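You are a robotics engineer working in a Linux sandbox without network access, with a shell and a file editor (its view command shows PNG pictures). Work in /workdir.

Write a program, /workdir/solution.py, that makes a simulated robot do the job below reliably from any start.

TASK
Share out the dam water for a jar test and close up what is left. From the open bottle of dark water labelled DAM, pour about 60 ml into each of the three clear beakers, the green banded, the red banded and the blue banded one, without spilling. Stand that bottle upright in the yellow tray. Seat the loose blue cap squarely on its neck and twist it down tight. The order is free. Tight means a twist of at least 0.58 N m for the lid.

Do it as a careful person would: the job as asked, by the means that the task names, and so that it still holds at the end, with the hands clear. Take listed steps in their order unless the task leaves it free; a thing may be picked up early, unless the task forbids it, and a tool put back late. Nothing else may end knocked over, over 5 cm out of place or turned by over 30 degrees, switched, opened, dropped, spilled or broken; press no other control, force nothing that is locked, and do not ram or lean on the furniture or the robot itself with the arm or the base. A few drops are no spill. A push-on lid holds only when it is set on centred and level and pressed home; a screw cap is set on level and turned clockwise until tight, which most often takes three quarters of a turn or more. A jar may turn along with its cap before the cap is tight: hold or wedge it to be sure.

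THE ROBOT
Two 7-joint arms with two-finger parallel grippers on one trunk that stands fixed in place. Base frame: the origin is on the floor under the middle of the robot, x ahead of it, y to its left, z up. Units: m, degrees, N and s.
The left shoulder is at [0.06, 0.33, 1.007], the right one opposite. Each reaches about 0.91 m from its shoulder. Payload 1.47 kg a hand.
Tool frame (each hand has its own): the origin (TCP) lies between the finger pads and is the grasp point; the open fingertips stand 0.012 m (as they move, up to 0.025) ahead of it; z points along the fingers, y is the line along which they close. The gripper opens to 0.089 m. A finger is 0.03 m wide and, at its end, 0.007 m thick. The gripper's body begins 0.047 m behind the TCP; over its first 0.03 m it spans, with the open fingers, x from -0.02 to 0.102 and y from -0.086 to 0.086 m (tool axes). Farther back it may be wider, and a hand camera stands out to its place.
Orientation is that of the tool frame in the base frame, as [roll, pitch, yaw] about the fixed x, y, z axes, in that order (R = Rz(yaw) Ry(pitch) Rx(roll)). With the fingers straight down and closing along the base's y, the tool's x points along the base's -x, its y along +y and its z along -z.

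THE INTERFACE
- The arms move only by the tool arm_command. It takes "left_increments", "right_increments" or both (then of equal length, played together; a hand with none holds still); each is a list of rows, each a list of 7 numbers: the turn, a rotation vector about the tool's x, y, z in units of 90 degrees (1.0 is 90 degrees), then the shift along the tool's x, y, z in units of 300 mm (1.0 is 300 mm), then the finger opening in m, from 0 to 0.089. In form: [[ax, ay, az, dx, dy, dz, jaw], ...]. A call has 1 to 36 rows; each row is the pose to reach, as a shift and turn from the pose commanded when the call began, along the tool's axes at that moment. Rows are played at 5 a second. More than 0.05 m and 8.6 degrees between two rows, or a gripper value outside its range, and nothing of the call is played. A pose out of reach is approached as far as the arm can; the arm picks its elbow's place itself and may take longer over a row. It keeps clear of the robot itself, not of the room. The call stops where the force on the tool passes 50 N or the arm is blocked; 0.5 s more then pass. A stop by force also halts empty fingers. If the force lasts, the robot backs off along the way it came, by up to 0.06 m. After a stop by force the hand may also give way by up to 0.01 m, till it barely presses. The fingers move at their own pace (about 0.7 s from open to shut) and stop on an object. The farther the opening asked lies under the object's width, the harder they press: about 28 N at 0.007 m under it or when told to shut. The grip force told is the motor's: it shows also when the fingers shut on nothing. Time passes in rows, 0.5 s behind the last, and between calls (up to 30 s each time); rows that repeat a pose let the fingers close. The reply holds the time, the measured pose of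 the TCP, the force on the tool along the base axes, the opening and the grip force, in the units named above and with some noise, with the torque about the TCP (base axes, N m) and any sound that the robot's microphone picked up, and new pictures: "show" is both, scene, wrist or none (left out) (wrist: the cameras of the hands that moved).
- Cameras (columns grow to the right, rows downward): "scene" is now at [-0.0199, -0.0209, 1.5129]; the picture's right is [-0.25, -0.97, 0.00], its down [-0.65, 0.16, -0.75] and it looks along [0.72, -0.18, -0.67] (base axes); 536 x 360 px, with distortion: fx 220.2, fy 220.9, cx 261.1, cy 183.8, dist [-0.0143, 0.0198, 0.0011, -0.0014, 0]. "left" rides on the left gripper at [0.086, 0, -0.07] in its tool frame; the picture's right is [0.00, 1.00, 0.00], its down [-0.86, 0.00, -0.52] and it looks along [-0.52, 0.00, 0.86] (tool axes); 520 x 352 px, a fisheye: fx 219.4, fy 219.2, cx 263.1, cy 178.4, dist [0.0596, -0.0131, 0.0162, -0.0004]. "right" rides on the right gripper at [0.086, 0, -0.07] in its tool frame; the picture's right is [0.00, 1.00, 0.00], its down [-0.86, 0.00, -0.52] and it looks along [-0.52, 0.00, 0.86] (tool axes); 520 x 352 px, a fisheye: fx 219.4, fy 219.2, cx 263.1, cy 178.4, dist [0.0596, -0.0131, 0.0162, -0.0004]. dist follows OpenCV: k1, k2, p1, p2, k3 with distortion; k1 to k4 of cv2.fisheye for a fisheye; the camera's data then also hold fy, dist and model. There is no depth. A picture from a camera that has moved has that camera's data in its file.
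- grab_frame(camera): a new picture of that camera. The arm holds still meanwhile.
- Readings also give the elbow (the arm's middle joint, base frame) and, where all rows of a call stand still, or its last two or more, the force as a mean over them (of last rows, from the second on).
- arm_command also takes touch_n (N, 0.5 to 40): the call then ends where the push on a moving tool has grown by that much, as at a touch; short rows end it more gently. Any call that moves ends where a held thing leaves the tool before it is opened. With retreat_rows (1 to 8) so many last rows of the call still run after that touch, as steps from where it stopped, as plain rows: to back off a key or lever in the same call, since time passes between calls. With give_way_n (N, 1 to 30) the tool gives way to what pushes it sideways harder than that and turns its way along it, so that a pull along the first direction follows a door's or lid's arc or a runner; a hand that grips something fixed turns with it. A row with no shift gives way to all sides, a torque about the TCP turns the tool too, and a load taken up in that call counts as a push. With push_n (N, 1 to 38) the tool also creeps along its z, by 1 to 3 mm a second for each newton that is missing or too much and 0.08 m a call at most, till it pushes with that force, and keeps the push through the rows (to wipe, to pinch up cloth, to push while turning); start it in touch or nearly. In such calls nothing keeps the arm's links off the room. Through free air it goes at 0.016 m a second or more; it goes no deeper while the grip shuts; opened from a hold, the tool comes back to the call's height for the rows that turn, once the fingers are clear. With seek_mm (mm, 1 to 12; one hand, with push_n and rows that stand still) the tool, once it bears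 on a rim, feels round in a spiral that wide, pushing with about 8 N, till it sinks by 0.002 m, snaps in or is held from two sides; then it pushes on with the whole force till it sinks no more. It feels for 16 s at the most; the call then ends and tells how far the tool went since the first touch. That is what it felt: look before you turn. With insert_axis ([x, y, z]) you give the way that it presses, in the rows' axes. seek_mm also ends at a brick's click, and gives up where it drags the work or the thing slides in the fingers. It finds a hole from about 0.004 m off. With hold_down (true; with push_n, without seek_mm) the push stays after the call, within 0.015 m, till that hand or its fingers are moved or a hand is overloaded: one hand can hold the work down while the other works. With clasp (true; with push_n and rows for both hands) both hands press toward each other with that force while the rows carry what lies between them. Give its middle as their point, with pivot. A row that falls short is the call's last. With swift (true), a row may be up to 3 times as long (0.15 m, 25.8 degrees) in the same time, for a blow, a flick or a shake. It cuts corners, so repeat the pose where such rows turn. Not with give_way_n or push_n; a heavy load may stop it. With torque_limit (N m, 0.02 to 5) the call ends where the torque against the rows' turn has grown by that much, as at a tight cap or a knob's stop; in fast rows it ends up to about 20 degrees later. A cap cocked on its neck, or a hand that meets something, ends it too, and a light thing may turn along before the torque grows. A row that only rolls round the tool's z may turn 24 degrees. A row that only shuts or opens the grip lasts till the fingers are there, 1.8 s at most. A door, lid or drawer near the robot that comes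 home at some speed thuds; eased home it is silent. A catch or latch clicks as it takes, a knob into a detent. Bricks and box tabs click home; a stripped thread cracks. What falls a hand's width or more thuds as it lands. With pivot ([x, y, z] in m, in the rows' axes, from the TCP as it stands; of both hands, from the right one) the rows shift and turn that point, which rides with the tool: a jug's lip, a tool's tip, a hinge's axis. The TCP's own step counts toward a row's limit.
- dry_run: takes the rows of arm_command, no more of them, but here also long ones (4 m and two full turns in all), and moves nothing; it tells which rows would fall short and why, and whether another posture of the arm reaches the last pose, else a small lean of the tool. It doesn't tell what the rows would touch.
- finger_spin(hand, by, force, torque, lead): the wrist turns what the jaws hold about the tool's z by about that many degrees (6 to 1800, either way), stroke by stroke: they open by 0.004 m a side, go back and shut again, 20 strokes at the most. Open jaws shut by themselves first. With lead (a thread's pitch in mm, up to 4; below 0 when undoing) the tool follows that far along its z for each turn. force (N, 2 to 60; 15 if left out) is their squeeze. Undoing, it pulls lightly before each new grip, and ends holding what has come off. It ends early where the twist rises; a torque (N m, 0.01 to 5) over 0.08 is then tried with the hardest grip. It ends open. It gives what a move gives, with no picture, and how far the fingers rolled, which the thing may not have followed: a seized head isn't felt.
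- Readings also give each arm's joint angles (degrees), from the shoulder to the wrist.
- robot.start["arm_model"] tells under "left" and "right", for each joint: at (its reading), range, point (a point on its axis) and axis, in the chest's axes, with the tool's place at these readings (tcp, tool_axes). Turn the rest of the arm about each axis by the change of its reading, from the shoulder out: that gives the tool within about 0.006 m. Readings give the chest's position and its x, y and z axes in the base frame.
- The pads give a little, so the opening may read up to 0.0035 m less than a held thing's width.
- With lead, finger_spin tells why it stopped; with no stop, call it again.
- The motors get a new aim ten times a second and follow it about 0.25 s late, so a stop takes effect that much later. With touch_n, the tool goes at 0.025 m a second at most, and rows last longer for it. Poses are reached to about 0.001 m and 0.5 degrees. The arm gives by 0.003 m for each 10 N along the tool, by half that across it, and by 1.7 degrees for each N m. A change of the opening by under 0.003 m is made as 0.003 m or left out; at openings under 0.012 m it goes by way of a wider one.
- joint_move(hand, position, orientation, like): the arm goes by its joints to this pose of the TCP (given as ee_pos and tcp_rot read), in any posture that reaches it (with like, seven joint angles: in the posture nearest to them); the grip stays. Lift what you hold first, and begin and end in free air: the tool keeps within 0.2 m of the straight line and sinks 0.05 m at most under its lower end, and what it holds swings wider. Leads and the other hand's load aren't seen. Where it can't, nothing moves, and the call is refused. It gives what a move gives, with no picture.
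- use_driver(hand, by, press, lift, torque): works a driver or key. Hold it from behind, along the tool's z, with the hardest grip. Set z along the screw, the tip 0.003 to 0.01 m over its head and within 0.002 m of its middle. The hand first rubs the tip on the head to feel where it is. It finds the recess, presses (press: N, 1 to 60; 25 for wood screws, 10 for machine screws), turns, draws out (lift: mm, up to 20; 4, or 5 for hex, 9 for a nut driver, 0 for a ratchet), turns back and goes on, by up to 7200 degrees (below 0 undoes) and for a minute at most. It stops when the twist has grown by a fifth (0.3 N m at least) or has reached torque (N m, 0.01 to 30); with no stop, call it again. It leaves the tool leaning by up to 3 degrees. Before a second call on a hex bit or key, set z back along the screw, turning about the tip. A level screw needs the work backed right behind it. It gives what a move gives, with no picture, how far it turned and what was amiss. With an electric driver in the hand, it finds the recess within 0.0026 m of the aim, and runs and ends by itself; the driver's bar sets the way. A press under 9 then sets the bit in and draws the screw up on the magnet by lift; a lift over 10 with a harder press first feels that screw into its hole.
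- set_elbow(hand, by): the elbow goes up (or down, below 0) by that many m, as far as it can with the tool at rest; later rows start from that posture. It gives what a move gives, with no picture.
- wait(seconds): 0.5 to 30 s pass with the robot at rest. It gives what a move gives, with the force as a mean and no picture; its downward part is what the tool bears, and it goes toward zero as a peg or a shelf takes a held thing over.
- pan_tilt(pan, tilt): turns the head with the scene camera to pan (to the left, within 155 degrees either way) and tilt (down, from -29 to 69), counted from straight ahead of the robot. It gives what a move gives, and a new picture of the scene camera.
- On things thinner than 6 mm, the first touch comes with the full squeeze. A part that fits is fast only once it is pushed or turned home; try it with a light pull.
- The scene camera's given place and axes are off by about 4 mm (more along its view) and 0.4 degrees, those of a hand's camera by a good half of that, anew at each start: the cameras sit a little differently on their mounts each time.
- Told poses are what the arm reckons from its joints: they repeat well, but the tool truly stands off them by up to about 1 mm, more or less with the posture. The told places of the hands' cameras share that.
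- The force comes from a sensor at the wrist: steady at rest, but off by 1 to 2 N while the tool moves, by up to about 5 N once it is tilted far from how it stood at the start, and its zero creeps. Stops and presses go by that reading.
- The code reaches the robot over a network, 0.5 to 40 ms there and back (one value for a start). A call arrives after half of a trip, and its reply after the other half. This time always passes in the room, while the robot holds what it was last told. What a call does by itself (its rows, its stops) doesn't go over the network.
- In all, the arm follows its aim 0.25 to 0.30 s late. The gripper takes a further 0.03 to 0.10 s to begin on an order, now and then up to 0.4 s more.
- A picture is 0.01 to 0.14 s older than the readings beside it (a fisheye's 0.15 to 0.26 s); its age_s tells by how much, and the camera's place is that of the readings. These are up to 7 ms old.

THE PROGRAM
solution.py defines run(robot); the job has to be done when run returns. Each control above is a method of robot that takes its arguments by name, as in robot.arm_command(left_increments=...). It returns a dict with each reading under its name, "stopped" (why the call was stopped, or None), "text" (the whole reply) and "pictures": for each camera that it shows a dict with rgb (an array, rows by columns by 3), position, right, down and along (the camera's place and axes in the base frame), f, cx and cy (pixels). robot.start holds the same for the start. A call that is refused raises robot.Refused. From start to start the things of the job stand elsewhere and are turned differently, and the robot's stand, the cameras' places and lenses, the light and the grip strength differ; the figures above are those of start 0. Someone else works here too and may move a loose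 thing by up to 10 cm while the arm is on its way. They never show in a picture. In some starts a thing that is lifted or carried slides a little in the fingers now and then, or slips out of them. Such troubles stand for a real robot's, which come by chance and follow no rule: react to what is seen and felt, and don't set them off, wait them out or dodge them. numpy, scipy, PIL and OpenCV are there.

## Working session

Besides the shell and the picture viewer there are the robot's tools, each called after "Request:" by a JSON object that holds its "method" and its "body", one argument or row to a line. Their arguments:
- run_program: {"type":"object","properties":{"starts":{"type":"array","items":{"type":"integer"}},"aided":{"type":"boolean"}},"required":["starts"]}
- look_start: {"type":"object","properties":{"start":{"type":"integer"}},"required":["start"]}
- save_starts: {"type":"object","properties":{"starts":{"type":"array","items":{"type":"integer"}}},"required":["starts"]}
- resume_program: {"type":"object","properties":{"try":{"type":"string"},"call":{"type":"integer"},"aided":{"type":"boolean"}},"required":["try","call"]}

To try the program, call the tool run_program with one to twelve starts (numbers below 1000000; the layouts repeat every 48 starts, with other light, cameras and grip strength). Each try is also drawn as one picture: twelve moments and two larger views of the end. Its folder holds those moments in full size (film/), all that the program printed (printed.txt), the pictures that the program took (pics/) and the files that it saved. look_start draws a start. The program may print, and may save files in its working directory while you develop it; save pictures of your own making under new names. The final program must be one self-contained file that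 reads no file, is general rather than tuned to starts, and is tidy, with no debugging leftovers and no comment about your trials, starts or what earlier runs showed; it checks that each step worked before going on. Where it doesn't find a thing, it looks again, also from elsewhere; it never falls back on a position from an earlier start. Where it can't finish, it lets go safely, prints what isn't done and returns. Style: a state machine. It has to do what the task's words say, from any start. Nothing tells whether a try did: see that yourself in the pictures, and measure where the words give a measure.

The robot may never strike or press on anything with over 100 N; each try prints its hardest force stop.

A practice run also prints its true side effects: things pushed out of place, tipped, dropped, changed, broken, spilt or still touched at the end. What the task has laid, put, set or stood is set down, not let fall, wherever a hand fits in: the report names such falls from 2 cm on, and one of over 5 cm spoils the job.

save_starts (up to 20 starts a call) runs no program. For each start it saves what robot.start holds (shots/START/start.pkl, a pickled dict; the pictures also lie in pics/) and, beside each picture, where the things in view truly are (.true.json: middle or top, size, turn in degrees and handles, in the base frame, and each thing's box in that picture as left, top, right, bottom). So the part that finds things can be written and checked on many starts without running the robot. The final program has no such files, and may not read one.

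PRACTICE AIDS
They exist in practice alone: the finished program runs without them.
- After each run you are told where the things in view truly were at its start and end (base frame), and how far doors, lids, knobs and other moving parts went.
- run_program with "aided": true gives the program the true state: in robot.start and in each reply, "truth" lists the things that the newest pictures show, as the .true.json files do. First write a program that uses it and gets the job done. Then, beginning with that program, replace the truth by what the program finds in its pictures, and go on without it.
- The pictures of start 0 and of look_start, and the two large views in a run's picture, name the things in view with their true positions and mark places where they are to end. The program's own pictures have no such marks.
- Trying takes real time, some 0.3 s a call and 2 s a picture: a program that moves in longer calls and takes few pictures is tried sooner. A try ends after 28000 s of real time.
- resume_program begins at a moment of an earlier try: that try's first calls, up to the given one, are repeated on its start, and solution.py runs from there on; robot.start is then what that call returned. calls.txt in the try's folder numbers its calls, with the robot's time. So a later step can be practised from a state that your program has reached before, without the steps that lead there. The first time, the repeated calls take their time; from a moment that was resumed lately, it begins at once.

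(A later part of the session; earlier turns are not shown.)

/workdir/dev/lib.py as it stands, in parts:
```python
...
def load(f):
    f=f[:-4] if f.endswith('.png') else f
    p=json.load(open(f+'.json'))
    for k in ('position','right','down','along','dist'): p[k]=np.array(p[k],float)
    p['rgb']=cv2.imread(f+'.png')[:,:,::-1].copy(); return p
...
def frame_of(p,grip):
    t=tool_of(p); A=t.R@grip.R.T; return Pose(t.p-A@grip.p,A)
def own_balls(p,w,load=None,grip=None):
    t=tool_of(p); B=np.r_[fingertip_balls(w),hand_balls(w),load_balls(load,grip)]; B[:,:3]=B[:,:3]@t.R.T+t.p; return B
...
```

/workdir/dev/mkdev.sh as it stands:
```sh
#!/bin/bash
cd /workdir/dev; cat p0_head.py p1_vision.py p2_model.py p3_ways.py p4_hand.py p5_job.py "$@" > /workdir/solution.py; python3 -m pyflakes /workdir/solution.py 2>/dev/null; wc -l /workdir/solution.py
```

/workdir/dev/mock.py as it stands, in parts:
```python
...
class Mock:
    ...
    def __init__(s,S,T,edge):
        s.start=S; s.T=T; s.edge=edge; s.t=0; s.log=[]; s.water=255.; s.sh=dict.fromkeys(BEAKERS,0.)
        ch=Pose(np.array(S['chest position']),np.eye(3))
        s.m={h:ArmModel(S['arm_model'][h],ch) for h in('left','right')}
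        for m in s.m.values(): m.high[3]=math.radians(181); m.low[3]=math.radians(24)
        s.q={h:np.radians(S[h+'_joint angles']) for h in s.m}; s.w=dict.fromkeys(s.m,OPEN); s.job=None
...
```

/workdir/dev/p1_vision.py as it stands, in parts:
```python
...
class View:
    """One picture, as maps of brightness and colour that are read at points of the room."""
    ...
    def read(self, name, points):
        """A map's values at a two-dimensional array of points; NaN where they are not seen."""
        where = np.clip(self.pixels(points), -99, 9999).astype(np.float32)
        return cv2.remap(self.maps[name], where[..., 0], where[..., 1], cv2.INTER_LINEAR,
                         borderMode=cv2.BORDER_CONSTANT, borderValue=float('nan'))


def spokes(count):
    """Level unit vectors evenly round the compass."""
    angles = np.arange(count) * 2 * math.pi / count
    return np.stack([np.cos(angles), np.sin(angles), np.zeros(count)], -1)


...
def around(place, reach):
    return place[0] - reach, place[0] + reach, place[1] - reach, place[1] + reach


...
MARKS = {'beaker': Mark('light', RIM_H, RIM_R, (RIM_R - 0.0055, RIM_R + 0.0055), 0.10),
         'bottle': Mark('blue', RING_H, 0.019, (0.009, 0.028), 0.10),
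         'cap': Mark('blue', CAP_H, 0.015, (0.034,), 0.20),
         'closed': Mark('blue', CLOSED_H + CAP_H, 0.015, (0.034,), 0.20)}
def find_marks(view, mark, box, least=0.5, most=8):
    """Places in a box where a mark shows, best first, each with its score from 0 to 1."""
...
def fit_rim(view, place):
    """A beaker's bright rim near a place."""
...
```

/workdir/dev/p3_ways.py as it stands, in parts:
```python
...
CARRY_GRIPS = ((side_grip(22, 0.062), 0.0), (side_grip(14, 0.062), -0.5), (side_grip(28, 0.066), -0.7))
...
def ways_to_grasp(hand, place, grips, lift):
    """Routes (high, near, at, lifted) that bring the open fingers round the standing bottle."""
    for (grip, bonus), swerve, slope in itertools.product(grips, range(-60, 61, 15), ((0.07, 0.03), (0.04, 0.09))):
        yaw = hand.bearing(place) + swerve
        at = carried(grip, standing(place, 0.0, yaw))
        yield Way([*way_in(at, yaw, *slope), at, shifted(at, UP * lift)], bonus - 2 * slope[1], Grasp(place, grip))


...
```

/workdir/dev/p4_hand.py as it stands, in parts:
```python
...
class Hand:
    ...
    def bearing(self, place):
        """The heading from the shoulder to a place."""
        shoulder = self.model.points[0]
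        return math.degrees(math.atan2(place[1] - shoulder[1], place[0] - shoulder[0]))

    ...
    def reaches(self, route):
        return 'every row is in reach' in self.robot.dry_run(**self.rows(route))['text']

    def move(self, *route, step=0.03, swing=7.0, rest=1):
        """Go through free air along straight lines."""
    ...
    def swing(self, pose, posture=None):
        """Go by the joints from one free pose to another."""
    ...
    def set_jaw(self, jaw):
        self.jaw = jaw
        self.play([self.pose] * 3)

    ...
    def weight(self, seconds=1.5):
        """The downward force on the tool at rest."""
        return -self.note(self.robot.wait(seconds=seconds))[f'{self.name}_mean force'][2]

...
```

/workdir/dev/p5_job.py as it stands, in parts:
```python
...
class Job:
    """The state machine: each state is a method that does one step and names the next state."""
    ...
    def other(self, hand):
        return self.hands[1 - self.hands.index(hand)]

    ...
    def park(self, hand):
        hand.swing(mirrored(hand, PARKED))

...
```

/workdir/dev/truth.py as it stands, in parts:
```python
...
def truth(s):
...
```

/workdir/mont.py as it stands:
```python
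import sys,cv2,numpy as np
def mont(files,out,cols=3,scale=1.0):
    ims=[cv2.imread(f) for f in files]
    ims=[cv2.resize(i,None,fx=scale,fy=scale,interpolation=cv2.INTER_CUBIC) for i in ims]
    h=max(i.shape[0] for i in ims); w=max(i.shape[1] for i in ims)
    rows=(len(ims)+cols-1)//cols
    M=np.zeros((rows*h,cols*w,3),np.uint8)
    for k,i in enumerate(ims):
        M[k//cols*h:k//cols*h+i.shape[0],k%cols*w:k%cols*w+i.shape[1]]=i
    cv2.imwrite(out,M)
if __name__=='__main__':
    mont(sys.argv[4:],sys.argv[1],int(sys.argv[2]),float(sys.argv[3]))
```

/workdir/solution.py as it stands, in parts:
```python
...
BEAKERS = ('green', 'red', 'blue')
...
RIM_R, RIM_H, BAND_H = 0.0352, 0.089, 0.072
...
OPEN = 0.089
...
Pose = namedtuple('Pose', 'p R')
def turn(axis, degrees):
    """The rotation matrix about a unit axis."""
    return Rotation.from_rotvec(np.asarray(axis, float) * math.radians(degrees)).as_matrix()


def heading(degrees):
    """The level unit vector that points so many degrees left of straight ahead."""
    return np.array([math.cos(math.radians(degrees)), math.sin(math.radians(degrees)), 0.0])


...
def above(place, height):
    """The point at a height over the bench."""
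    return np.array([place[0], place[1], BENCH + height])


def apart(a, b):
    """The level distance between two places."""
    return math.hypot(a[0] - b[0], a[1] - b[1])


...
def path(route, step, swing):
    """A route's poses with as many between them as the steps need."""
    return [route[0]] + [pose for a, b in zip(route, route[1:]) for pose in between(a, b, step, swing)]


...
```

View /tmp/m.png

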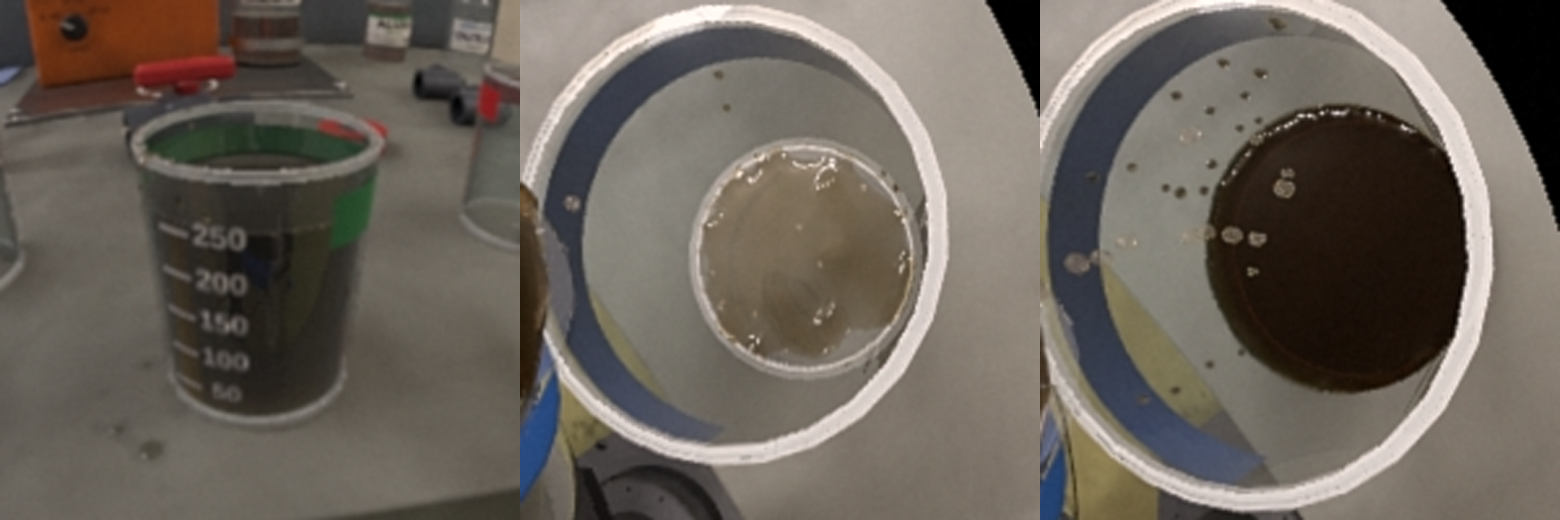

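```bash
cd /workdir/dev; tail -3 ../runs/011_start3/calls.txt; tail -2 ../runs/011_start5/calls.txt; python3 - <<'EOF'
import pickle
S=pickle.load(open('/workdir/shots/0/start.pkl','rb'))
open('tail_model.py','w').write('\n\nMODEL = '+repr(S['arm_model'])+'\n')
EOF
cat > tail_dump.py <<'EOF'


def run(robot):
    robot.start['arm_model'] = MODEL
    job = Job(robot); job.cap = 'seated'
    for h in job.hands: h.jaw = min(max(h.width, 0), OPEN)
    job.room.edge = EDGE; job.room.places = {k: np.array(v) for k, v in PLACES.items()}
    hand = job.hands[HAND]; job.park(job.other(hand)); hand.set_jaw(OPEN)
    place = job.room.places.pop(WHICH)
    plan = job.plan(hand, ways_to_grasp(hand, place, CARRY_GRIPS, 0.15), 'swing', OPEN, ('x',))
    hand.swing(plan.route[0], plan.posture); hand.move(*plan.route[1:3])
    w0 = hand.weight(3); hand.set_jaw(0.06); hand.move(plan.route[3]); w1 = hand.weight(3)
    up = hand.pose; s = -1 if hand.posture[6] * hand.side > 0 else 1
    for s in (s, -s):
        over = [Pose(up.p, turn(heading(hand.bearing(place)), s * a) @ up.R) for a in (70, 140)]
        if hand.reaches(over): break
    hand.move(*over); hand.weight(6); hand.move(over[0], up); w2 = hand.weight(3)
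    print('weights', w0, w1, w2, 'ml by weight', (w1 - w2) / .00981)
    hand.move(plan.route[2]); hand.set_jaw(OPEN); hand.move(plan.route[1])
EOF
cat > mkdump.sh <<'EOF'
#!/bin/bash
# start which hand edge
cd /workdir/dev; python3 - "$@" <<'PY'
import sys; from truth import truth
s,w,h,e=sys.argv[1:5]; T=truth(int(s)); P={k:T[k] for k in ('green','red','blue','tray')}
for a in sys.argv[5:]: k,x,y=a.split(','); P[k]=[float(x),float(y)]
open('/tmp/cfg.py','w').write(f'\nPLACES={P}\nWHICH={w!r}\nHAND={h}\nEDGE={e}\n')
PY
./mkdev.sh tail_model.py /tmp/cfg.py tail_dump.py
EOF
chmod +x mkdump.sh; ./mkdump.sh 3 blue 0 .6 bottle,.656,.161
```

```text
225 370.1 s arm_command
226 370.1 s grab_frame
227 372.1 s arm_command
328 546.7 s grab_frame
329 548.6 s arm_command
1334 /workdir/solution.py
```

Request:
{"method": "resume_program", "body": {
  "try": "011_start3",
  "call": 227,
  "aided": true
}}

```text
start 3: the program crashed; ended at 402 s after 12 calls; force stops 0; side effects: beaker blue tipped; spilled 71 ml or g; beaker blue was pushed out of place; something was spilt; picture: runs/012_start3/film.png
truly, at the start (base frame, m): sample bottle middle [0.837, 0.069, 0.946], turned 40.0 degrees; green banded beaker middle [0.8, -0.107, 0.925], turned 156.0 degrees; red banded beaker middle [0.689, -0.47, 0.925], turned -174.0 degrees; blue banded beaker middle [0.801, -0.303, 0.925], turned -84.0 degrees; yellow fittings tray top [0.74, 0.401, 0.883], turned -109.0 degrees
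truly, at the end (base frame, m): sample bottle middle [0.656, 0.161, 0.946], turned 37.0 degrees; green banded beaker middle [0.8, -0.107, 0.925], turned 156.0 degrees; red banded beaker middle [0.689, -0.47, 0.925], turned -174.0 degrees; blue banded beaker middle [1.041, -0.213, 0.925], turned 164.0 degrees; yellow fittings tray top [0.74, 0.401, 0.883], turned -109.0 degrees; ball valve handle middle [0.93, -0.38, 0.94], turned to 0.0 degrees (shut 0.0, open 90.0); sample vial middle [0.949, -0.224, 0.922], turned -90.0 degrees; ball valve middle [0.93, -0.38, 0.902], turned -80.0 degrees; sample vial middle [0.95, -0.16, 0.922], turned -90.0 degrees; sample vial middle [0.95, -0.095, 0.922], turned -90.0 degrees; thread tape middle [0.92, -0.5, 0.888], turned 139.0 degrees; sample vial middle [0.95, -0.03, 0.922], turned -90.0 degrees; pump rollers middle [1.165, -0.28, 1.045], turned to -0.0 degrees (shut 0.0, open 360.0); dosing pump dose dial middle [1.165, -0.28, 0.955], turned to -0.0 degrees (shut 0.0, open 120.0); lid middle [0.649, 0.018, 0.888], turned 158.0 degrees; dosing pump start button middle [1.235, -0.36, 1.094], slid to -0.0 (shut 0.0, open 0.003)
truly, parts that move: ball valve handle turns from 0 (shut) to 90 (open) degrees: -0 at the start, -0 to -0 on the way, 0 at the end; elbows drawer slides from 0 (shut) to 368 (open) mm: 0 at the start, 0 to 0 on the way, 0 at the end; pump rollers turns from 0 (shut) to 360 (open) degrees: -0 at the start, -0 to -0 on the way, -0 at the end; dosing pump dose dial turns from 0 (shut) to 120 (open) degrees: -0 at the start, -0 to -0 on the way, -0 at the end; dosing pump start button slides from 0 (shut) to 3 (open) mm: -0 at the start, -0 to -0 on the way, -0 at the end
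Traceback (most recent call last):
  File "solution.py", line 1332, in run
    hand.move(*over); hand.weight(6); hand.move(over[0], up); w2 = hand.weight(3)
                                      ~~~~~~~~~^^^^^^^^^^^^^
  File "solution.py", line 784, in move
    raise Stuck(f'the {self.name} hand was stopped: {stopped}')
<run_path>.Stuck: the right hand was stopped: stopped in row 5 (right hand): the held thing left the tool; the commanded pose is now the measured one
```

```bash
cd /workdir/dev; ./mkdump.sh 3 red 0 .6 bottle,.656,.161
```

```text
1334 /workdir/solution.py
```

Request:
{"method": "resume_program", "body": {
  "try": "011_start3",
  "call": 227,
  "aided": true
}}

```text
start 3: the program ran to its end; ended at 416 s after 16 calls; force stops 0; side effects: spilled 80 ml or g; something was spilt; picture: runs/013_start3/film.png
truly, at the start (base frame, m): sample bottle middle [0.837, 0.069, 0.946], turned 40.0 degrees; green banded beaker middle [0.8, -0.107, 0.925], turned 156.0 degrees; red banded beaker middle [0.689, -0.47, 0.925], turned -174.0 degrees; blue banded beaker middle [0.801, -0.303, 0.925], turned -84.0 degrees; yellow fittings tray top [0.74, 0.401, 0.883], turned -109.0 degrees
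truly, at the end (base frame, m): sample bottle middle [0.656, 0.161, 0.946], turned 37.0 degrees; green banded beaker middle [0.8, -0.107, 0.925], turned 156.0 degrees; red banded beaker middle [0.69, -0.469, 0.925], turned -177.0 degrees; blue banded beaker middle [0.801, -0.303, 0.925], turned -85.0 degrees; yellow fittings tray top [0.74, 0.401, 0.883], turned -109.0 degrees; thread tape middle [0.92, -0.5, 0.888], turned 139.0 degrees; elbows drawer middle [0.758, -0.587, 0.706], slid to 0.0 (shut 0.0, open 0.368); ball valve handle middle [0.93, -0.38, 0.94], turned to -0.0 degrees (shut 0.0, open 90.0); ball valve middle [0.93, -0.38, 0.902], turned -80.0 degrees; pipe elbow middle [1.002, -0.648, 0.896], turned 0.0 degrees; pipe elbow middle [0.785, -0.798, 0.676], turned -89.0 degrees; sample vial middle [0.95, -0.225, 0.922], turned -90.0 degrees; pipe union middle [0.99, -0.78, 0.908], turned 0.0 degrees
truly, parts that move: ball valve handle turns from 0 (shut) to 90 (open) degrees: -0 at the start, -0 to -0 on the way, -0 at the end; elbows drawer slides from 0 (shut) to 368 (open) mm: 0 at the start, 0 to 0 on the way, 0 at the end; tees drawer slides from 0 (shut) to 368 (open) mm: 0 at the start, 0 to 0 on the way, 0 at the end
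weights 0.55 1.65 1.28 ml by weight 37.71661569826706
```

```bash
cd /workdir/dev; ./mkdump.sh 3 green 0 .6 bottle,.656,.161
```

```text
1334 /workdir/solution.py
```

Request:
{"method": "resume_program", "body": {
  "try": "011_start3",
  "call": 227,
  "aided": true
}}

```text
start 3: the program ran to its end; ended at 414 s after 16 calls; force stops 0; side effects: spilled 68 ml or g; something was spilt; picture: runs/014_start3/film.png
truly, at the start (base frame, m): sample bottle middle [0.837, 0.069, 0.946], turned 40.0 degrees; green banded beaker middle [0.8, -0.107, 0.925], turned 156.0 degrees; red banded beaker middle [0.689, -0.47, 0.925], turned -174.0 degrees; blue banded beaker middle [0.801, -0.303, 0.925], turned -84.0 degrees; yellow fittings tray top [0.74, 0.401, 0.883], turned -109.0 degrees
truly, at the end (base frame, m): sample bottle middle [0.656, 0.161, 0.946], turned 37.0 degrees; green banded beaker middle [0.801, -0.106, 0.925], turned 156.0 degrees; red banded beaker middle [0.689, -0.47, 0.925], turned -174.0 degrees; blue banded beaker middle [0.801, -0.303, 0.925], turned -85.0 degrees; yellow fittings tray top [0.74, 0.401, 0.883], turned -109.0 degrees; lid middle [0.649, 0.018, 0.888], turned 158.0 degrees; sample vial middle [0.95, -0.095, 0.922], turned -90.0 degrees; sample vial middle [0.95, -0.03, 0.922], turned -90.0 degrees; sample vial middle [0.95, -0.16, 0.922], turned -90.0 degrees; sample vial middle [0.95, -0.225, 0.922], turned -90.0 degrees; pH four buffer bottle middle [0.95, 0.187, 0.946], turned -90.0 degrees; lid middle [0.95, 0.187, 1.008], turned -90.0 degrees; ball valve handle middle [0.93, -0.38, 0.94], turned to -0.0 degrees (shut 0.0, open 90.0); ball valve middle [0.93, -0.38, 0.902], turned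 -80.0 degrees; turbidity meter read button middle [1.112, -0.075, 0.936], slid to -0.0 (shut 0.0, open 0.003); turbidity meter zero button middle [1.112, -0.02, 0.936], slid to -0.0 (shut 0.0, open 0.003)
truly, parts that move: ball valve handle turns from 0 (shut) to 90 (open) degrees: -0 at the start, -0 to -0 on the way, -0 at the end; dosing pump dose dial turns from 0 (shut) to 120 (open) degrees: -0 at the start, -0 to -0 on the way, -0 at the end; pump rollers turns from 0 (shut) to 360 (open) degrees: -0 at the start, -0 to -0 on the way, -0 at the end; turbidity meter read button slides from 0 (shut) to 3 (open) mm: -0 at the start, -0 to -0 on the way, -0 at the end; turbidity meter zero button slides from 0 (shut) to 3 (open) mm: -0 at the start, -0 to -0 on the way, -0 at the end
weights 0.76 1.47 0.8 ml by weight 68.29765545361876
```

```bash
cd /workdir/runs; ls 011_start3/pics/*.png | tail -42 | xargs -n1 basename | tr '\n' ' '; echo; ls 011_start1/pics/*.png | sed -n 28,45p | xargs -n1 basename | tr '\n' ' '; python3 ../mont.py /tmp/m.png 4 0.75 011_start5/pics/{168_left,172_left,175_left,183_right,186_right,188_right,192_left,199_left}.png $(ls 011_start3/pics/*.png | sed -n 25,32p)
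```

```text
061_right.png 067_right.png 074_right.png 078_right.png 081_right.png 085_right.png 088_right.png 098_right.png 102_left.png 107_left.png 109_left.png 118_right.png 121_right.png 123_right.png 128_left.png 132_left.png 135_left.png 142_left.png 152_right.png 153_left.png 157_left.png 161_left.png 163_left.png 172_right.png 175_right.png 177_right.png 181_left.png 186_left.png 192_left.png 202_right.png 203_left.png 207_left.png 211_left.png 213_left.png 221_right.png 224_right.png 227_right.png 231_left.png 239_left.png 251_left.png 257_right.png 264_right.png 
120_right.png 123_right.png 127_right.png 130_right.png 140_right.png 143_right.png 147_right.png 150_right.png 158_left.png 161_left.png 163_left.png 168_right.png 175_right.png 185_right.png 186_left.png 189_right.png 194_right.png 196_right.png 
```

View /tmp/m.png

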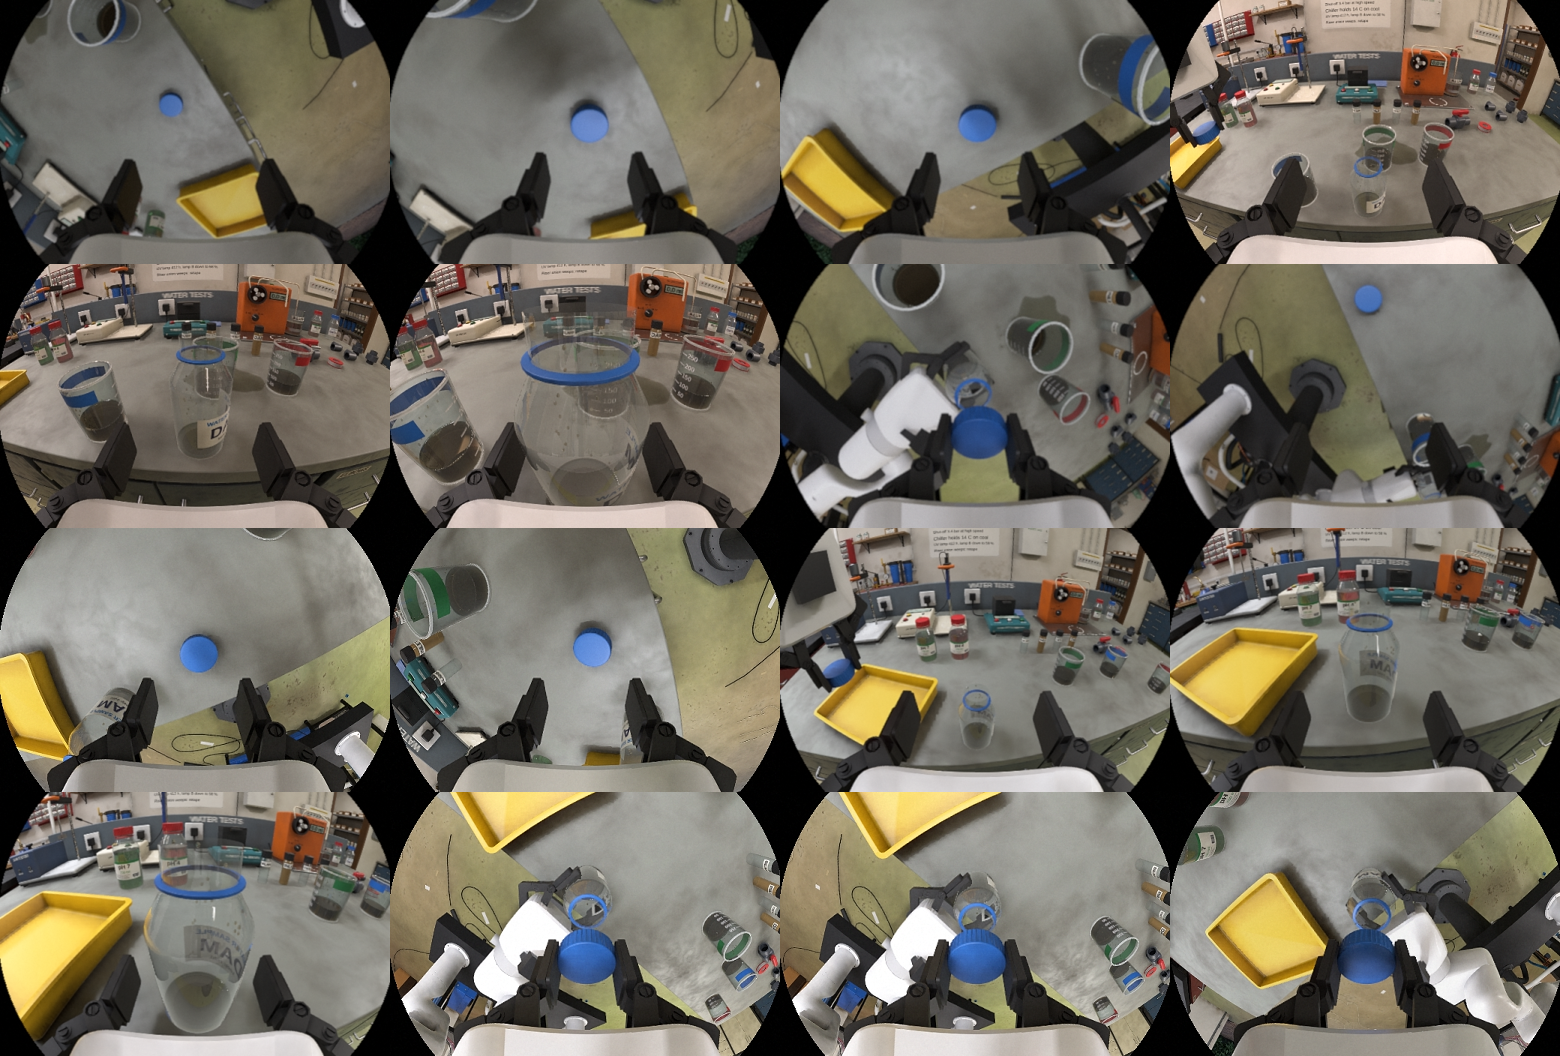

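```bash
cd /workdir/dev; cat > /tmp/t.py <<'EOF'
import sys; sys.path.insert(0,'/workdir/dev')
from lib import *
g=CARRY_GRIPS[0][0]
for s in (1,2,3,5):
    T=truth(s)
    for f in sorted(glob.glob(f'/workdir/runs/011_start{s}/pics/*t.png'))[:32]:
        p=load(f); fr=frame_of(p,g); tilt=math.degrees(math.acos(fr.R[2,2]))
        if abs(tilt-30)>1.5 or fr.p[2]<.98: continue
        m=fr.p+fr.R[:,2]*.133; b=min(BEAKERS,key=lambda b:apart(T[b],m))
        if apart(T[b],m)>.08: continue
        v=View(p,own_balls(p,.058,'bottle',g)); M=find_marks(v,MARKS['beaker'],around(T[b],.03),least=.1)
        rim=fit_rim(v,M[0][0]); band = np.stack([above(rim.centre, BAND_H + dz) + spokes(48) * RIM_R for dz in (-0.004, 0.0, 0.004)])
        print(s,f[-13:],b,'score %.2f sup %.2f r %.4f'%(M[0][1],rim.support,rim.radius),rim.centre[:2]-T[b],{c:[round(float((v.read(c,band)>l).mean()),2) for l in ls] for c,ls in zip(BEAKERS,((.04,.08),(.06,.12),(.08,.15)))})
EOF
python3 /tmp/t.py; cat ../runs/012_start3/calls.txt | tail -12
```

```text
1 026_right.png red score 1.00 sup 0.67 r 0.0350 [-0.0015  0.0007] {'green': [0.0, 0.0], 'red': [0.31, 0.19], 'blue': [0.0, 0.0]}
1 054_right.png blue score 0.95 sup 0.66 r 0.0350 [-0.0011  0.0012] {'green': [0.0, 0.0], 'red': [0.0, 0.0], 'blue': [0.3, 0.19]}
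1 078_right.png green score 1.00 sup 0.66 r 0.0352 [-0.0014  0.0007] {'green': [0.09, 0.03], 'red': [0.0, 0.0], 'blue': [0.0, 0.0]}
1 114_right.png green score 1.00 sup 0.68 r 0.0351 [-0.0006 -0.0015] {'green': [0.25, 0.15], 'red': [0.0, 0.0], 'blue': [0.0, 0.0]}
2 /025_left.png green score 0.98 sup 0.86 r 0.0348 [-0.0014 -0.0011] {'green': [0.33, 0.17], 'red': [0.0, 0.0], 'blue': [0.0, 0.0]}
2 063_right.png blue score 0.95 sup 0.66 r 0.0349 [0.0015 0.0004] {'green': [0.0, 0.0], 'red': [0.0, 0.0], 'blue': [0.43, 0.29]}
2 091_right.png green score 0.95 sup 0.67 r 0.0348 [ 0.0018 -0.0006] {'green': [0.33, 0.22], 'red': [0.0, 0.0], 'blue': [0.0, 0.0]}
2 107_right.png red score 1.00 sup 0.66 r 0.0347 [ 0.0007 -0.0014] {'green': [0.0, 0.0], 'red': [0.44, 0.33], 'blue': [0.0, 0.0]}
3 026_right.png red score 0.95 sup 0.67 r 0.0343 [-0.0014 -0.0001] {'green': [0.0, 0.0], 'red': [0.33, 0.31], 'blue': [0.0, 0.0]}
3 043_right.png blue score 0.94 sup 0.65 r 0.0344 [-0.0008  0.0026] {'green': [0.0, 0.0], 'red': [0.0, 0.0], 'blue': [0.33, 0.31]}
3 067_right.png green score 1.00 sup 0.70 r 0.0344 [-0.0008  0.0014] {'green': [0.4, 0.26], 'red': [0.0, 0.0], 'blue': [0.0, 0.0]}
5 /027_left.png red score 0.99 sup 1.00 r 0.0348 [ 0.0032 -0.0015] {'green': [0.0, 0.0], 'red': [0.28, 0.15], 'blue': [0.0, 0.0]}
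5 066_right.png blue score 0.75 sup 0.82 r 0.0355 [0.0001 0.0028] {'green': [0.0, 0.0], 'red': [0.0, 0.0], 'blue': [0.37, 0.2]}
5 094_right.png red score 0.97 sup 0.70 r 0.0356 [0.0018 0.0026] {'green': [0.0, 0.0], 'red': [0.38, 0.28], 'blue': [0.0, 0.0]}
5 116_right.png green score 0.96 sup 0.84 r 0.0355 [0.0016 0.0022] {'green': [0.3, 0.22], 'red': [0.0, 0.0], 'blue': [0.0, 0.0]}
228 372.9 s joint_move
229 374.6 s arm_command
230 377.1 s joint_move
231 379.5 s arm_command
232 383.0 s wait
233 384.3 s arm_command
234 386.2 s arm_command
235 389.7 s wait
236 389.7 s dry_run
237 394.5 s arm_command
238 401.0 s wait
239 402.3 s arm_command
```

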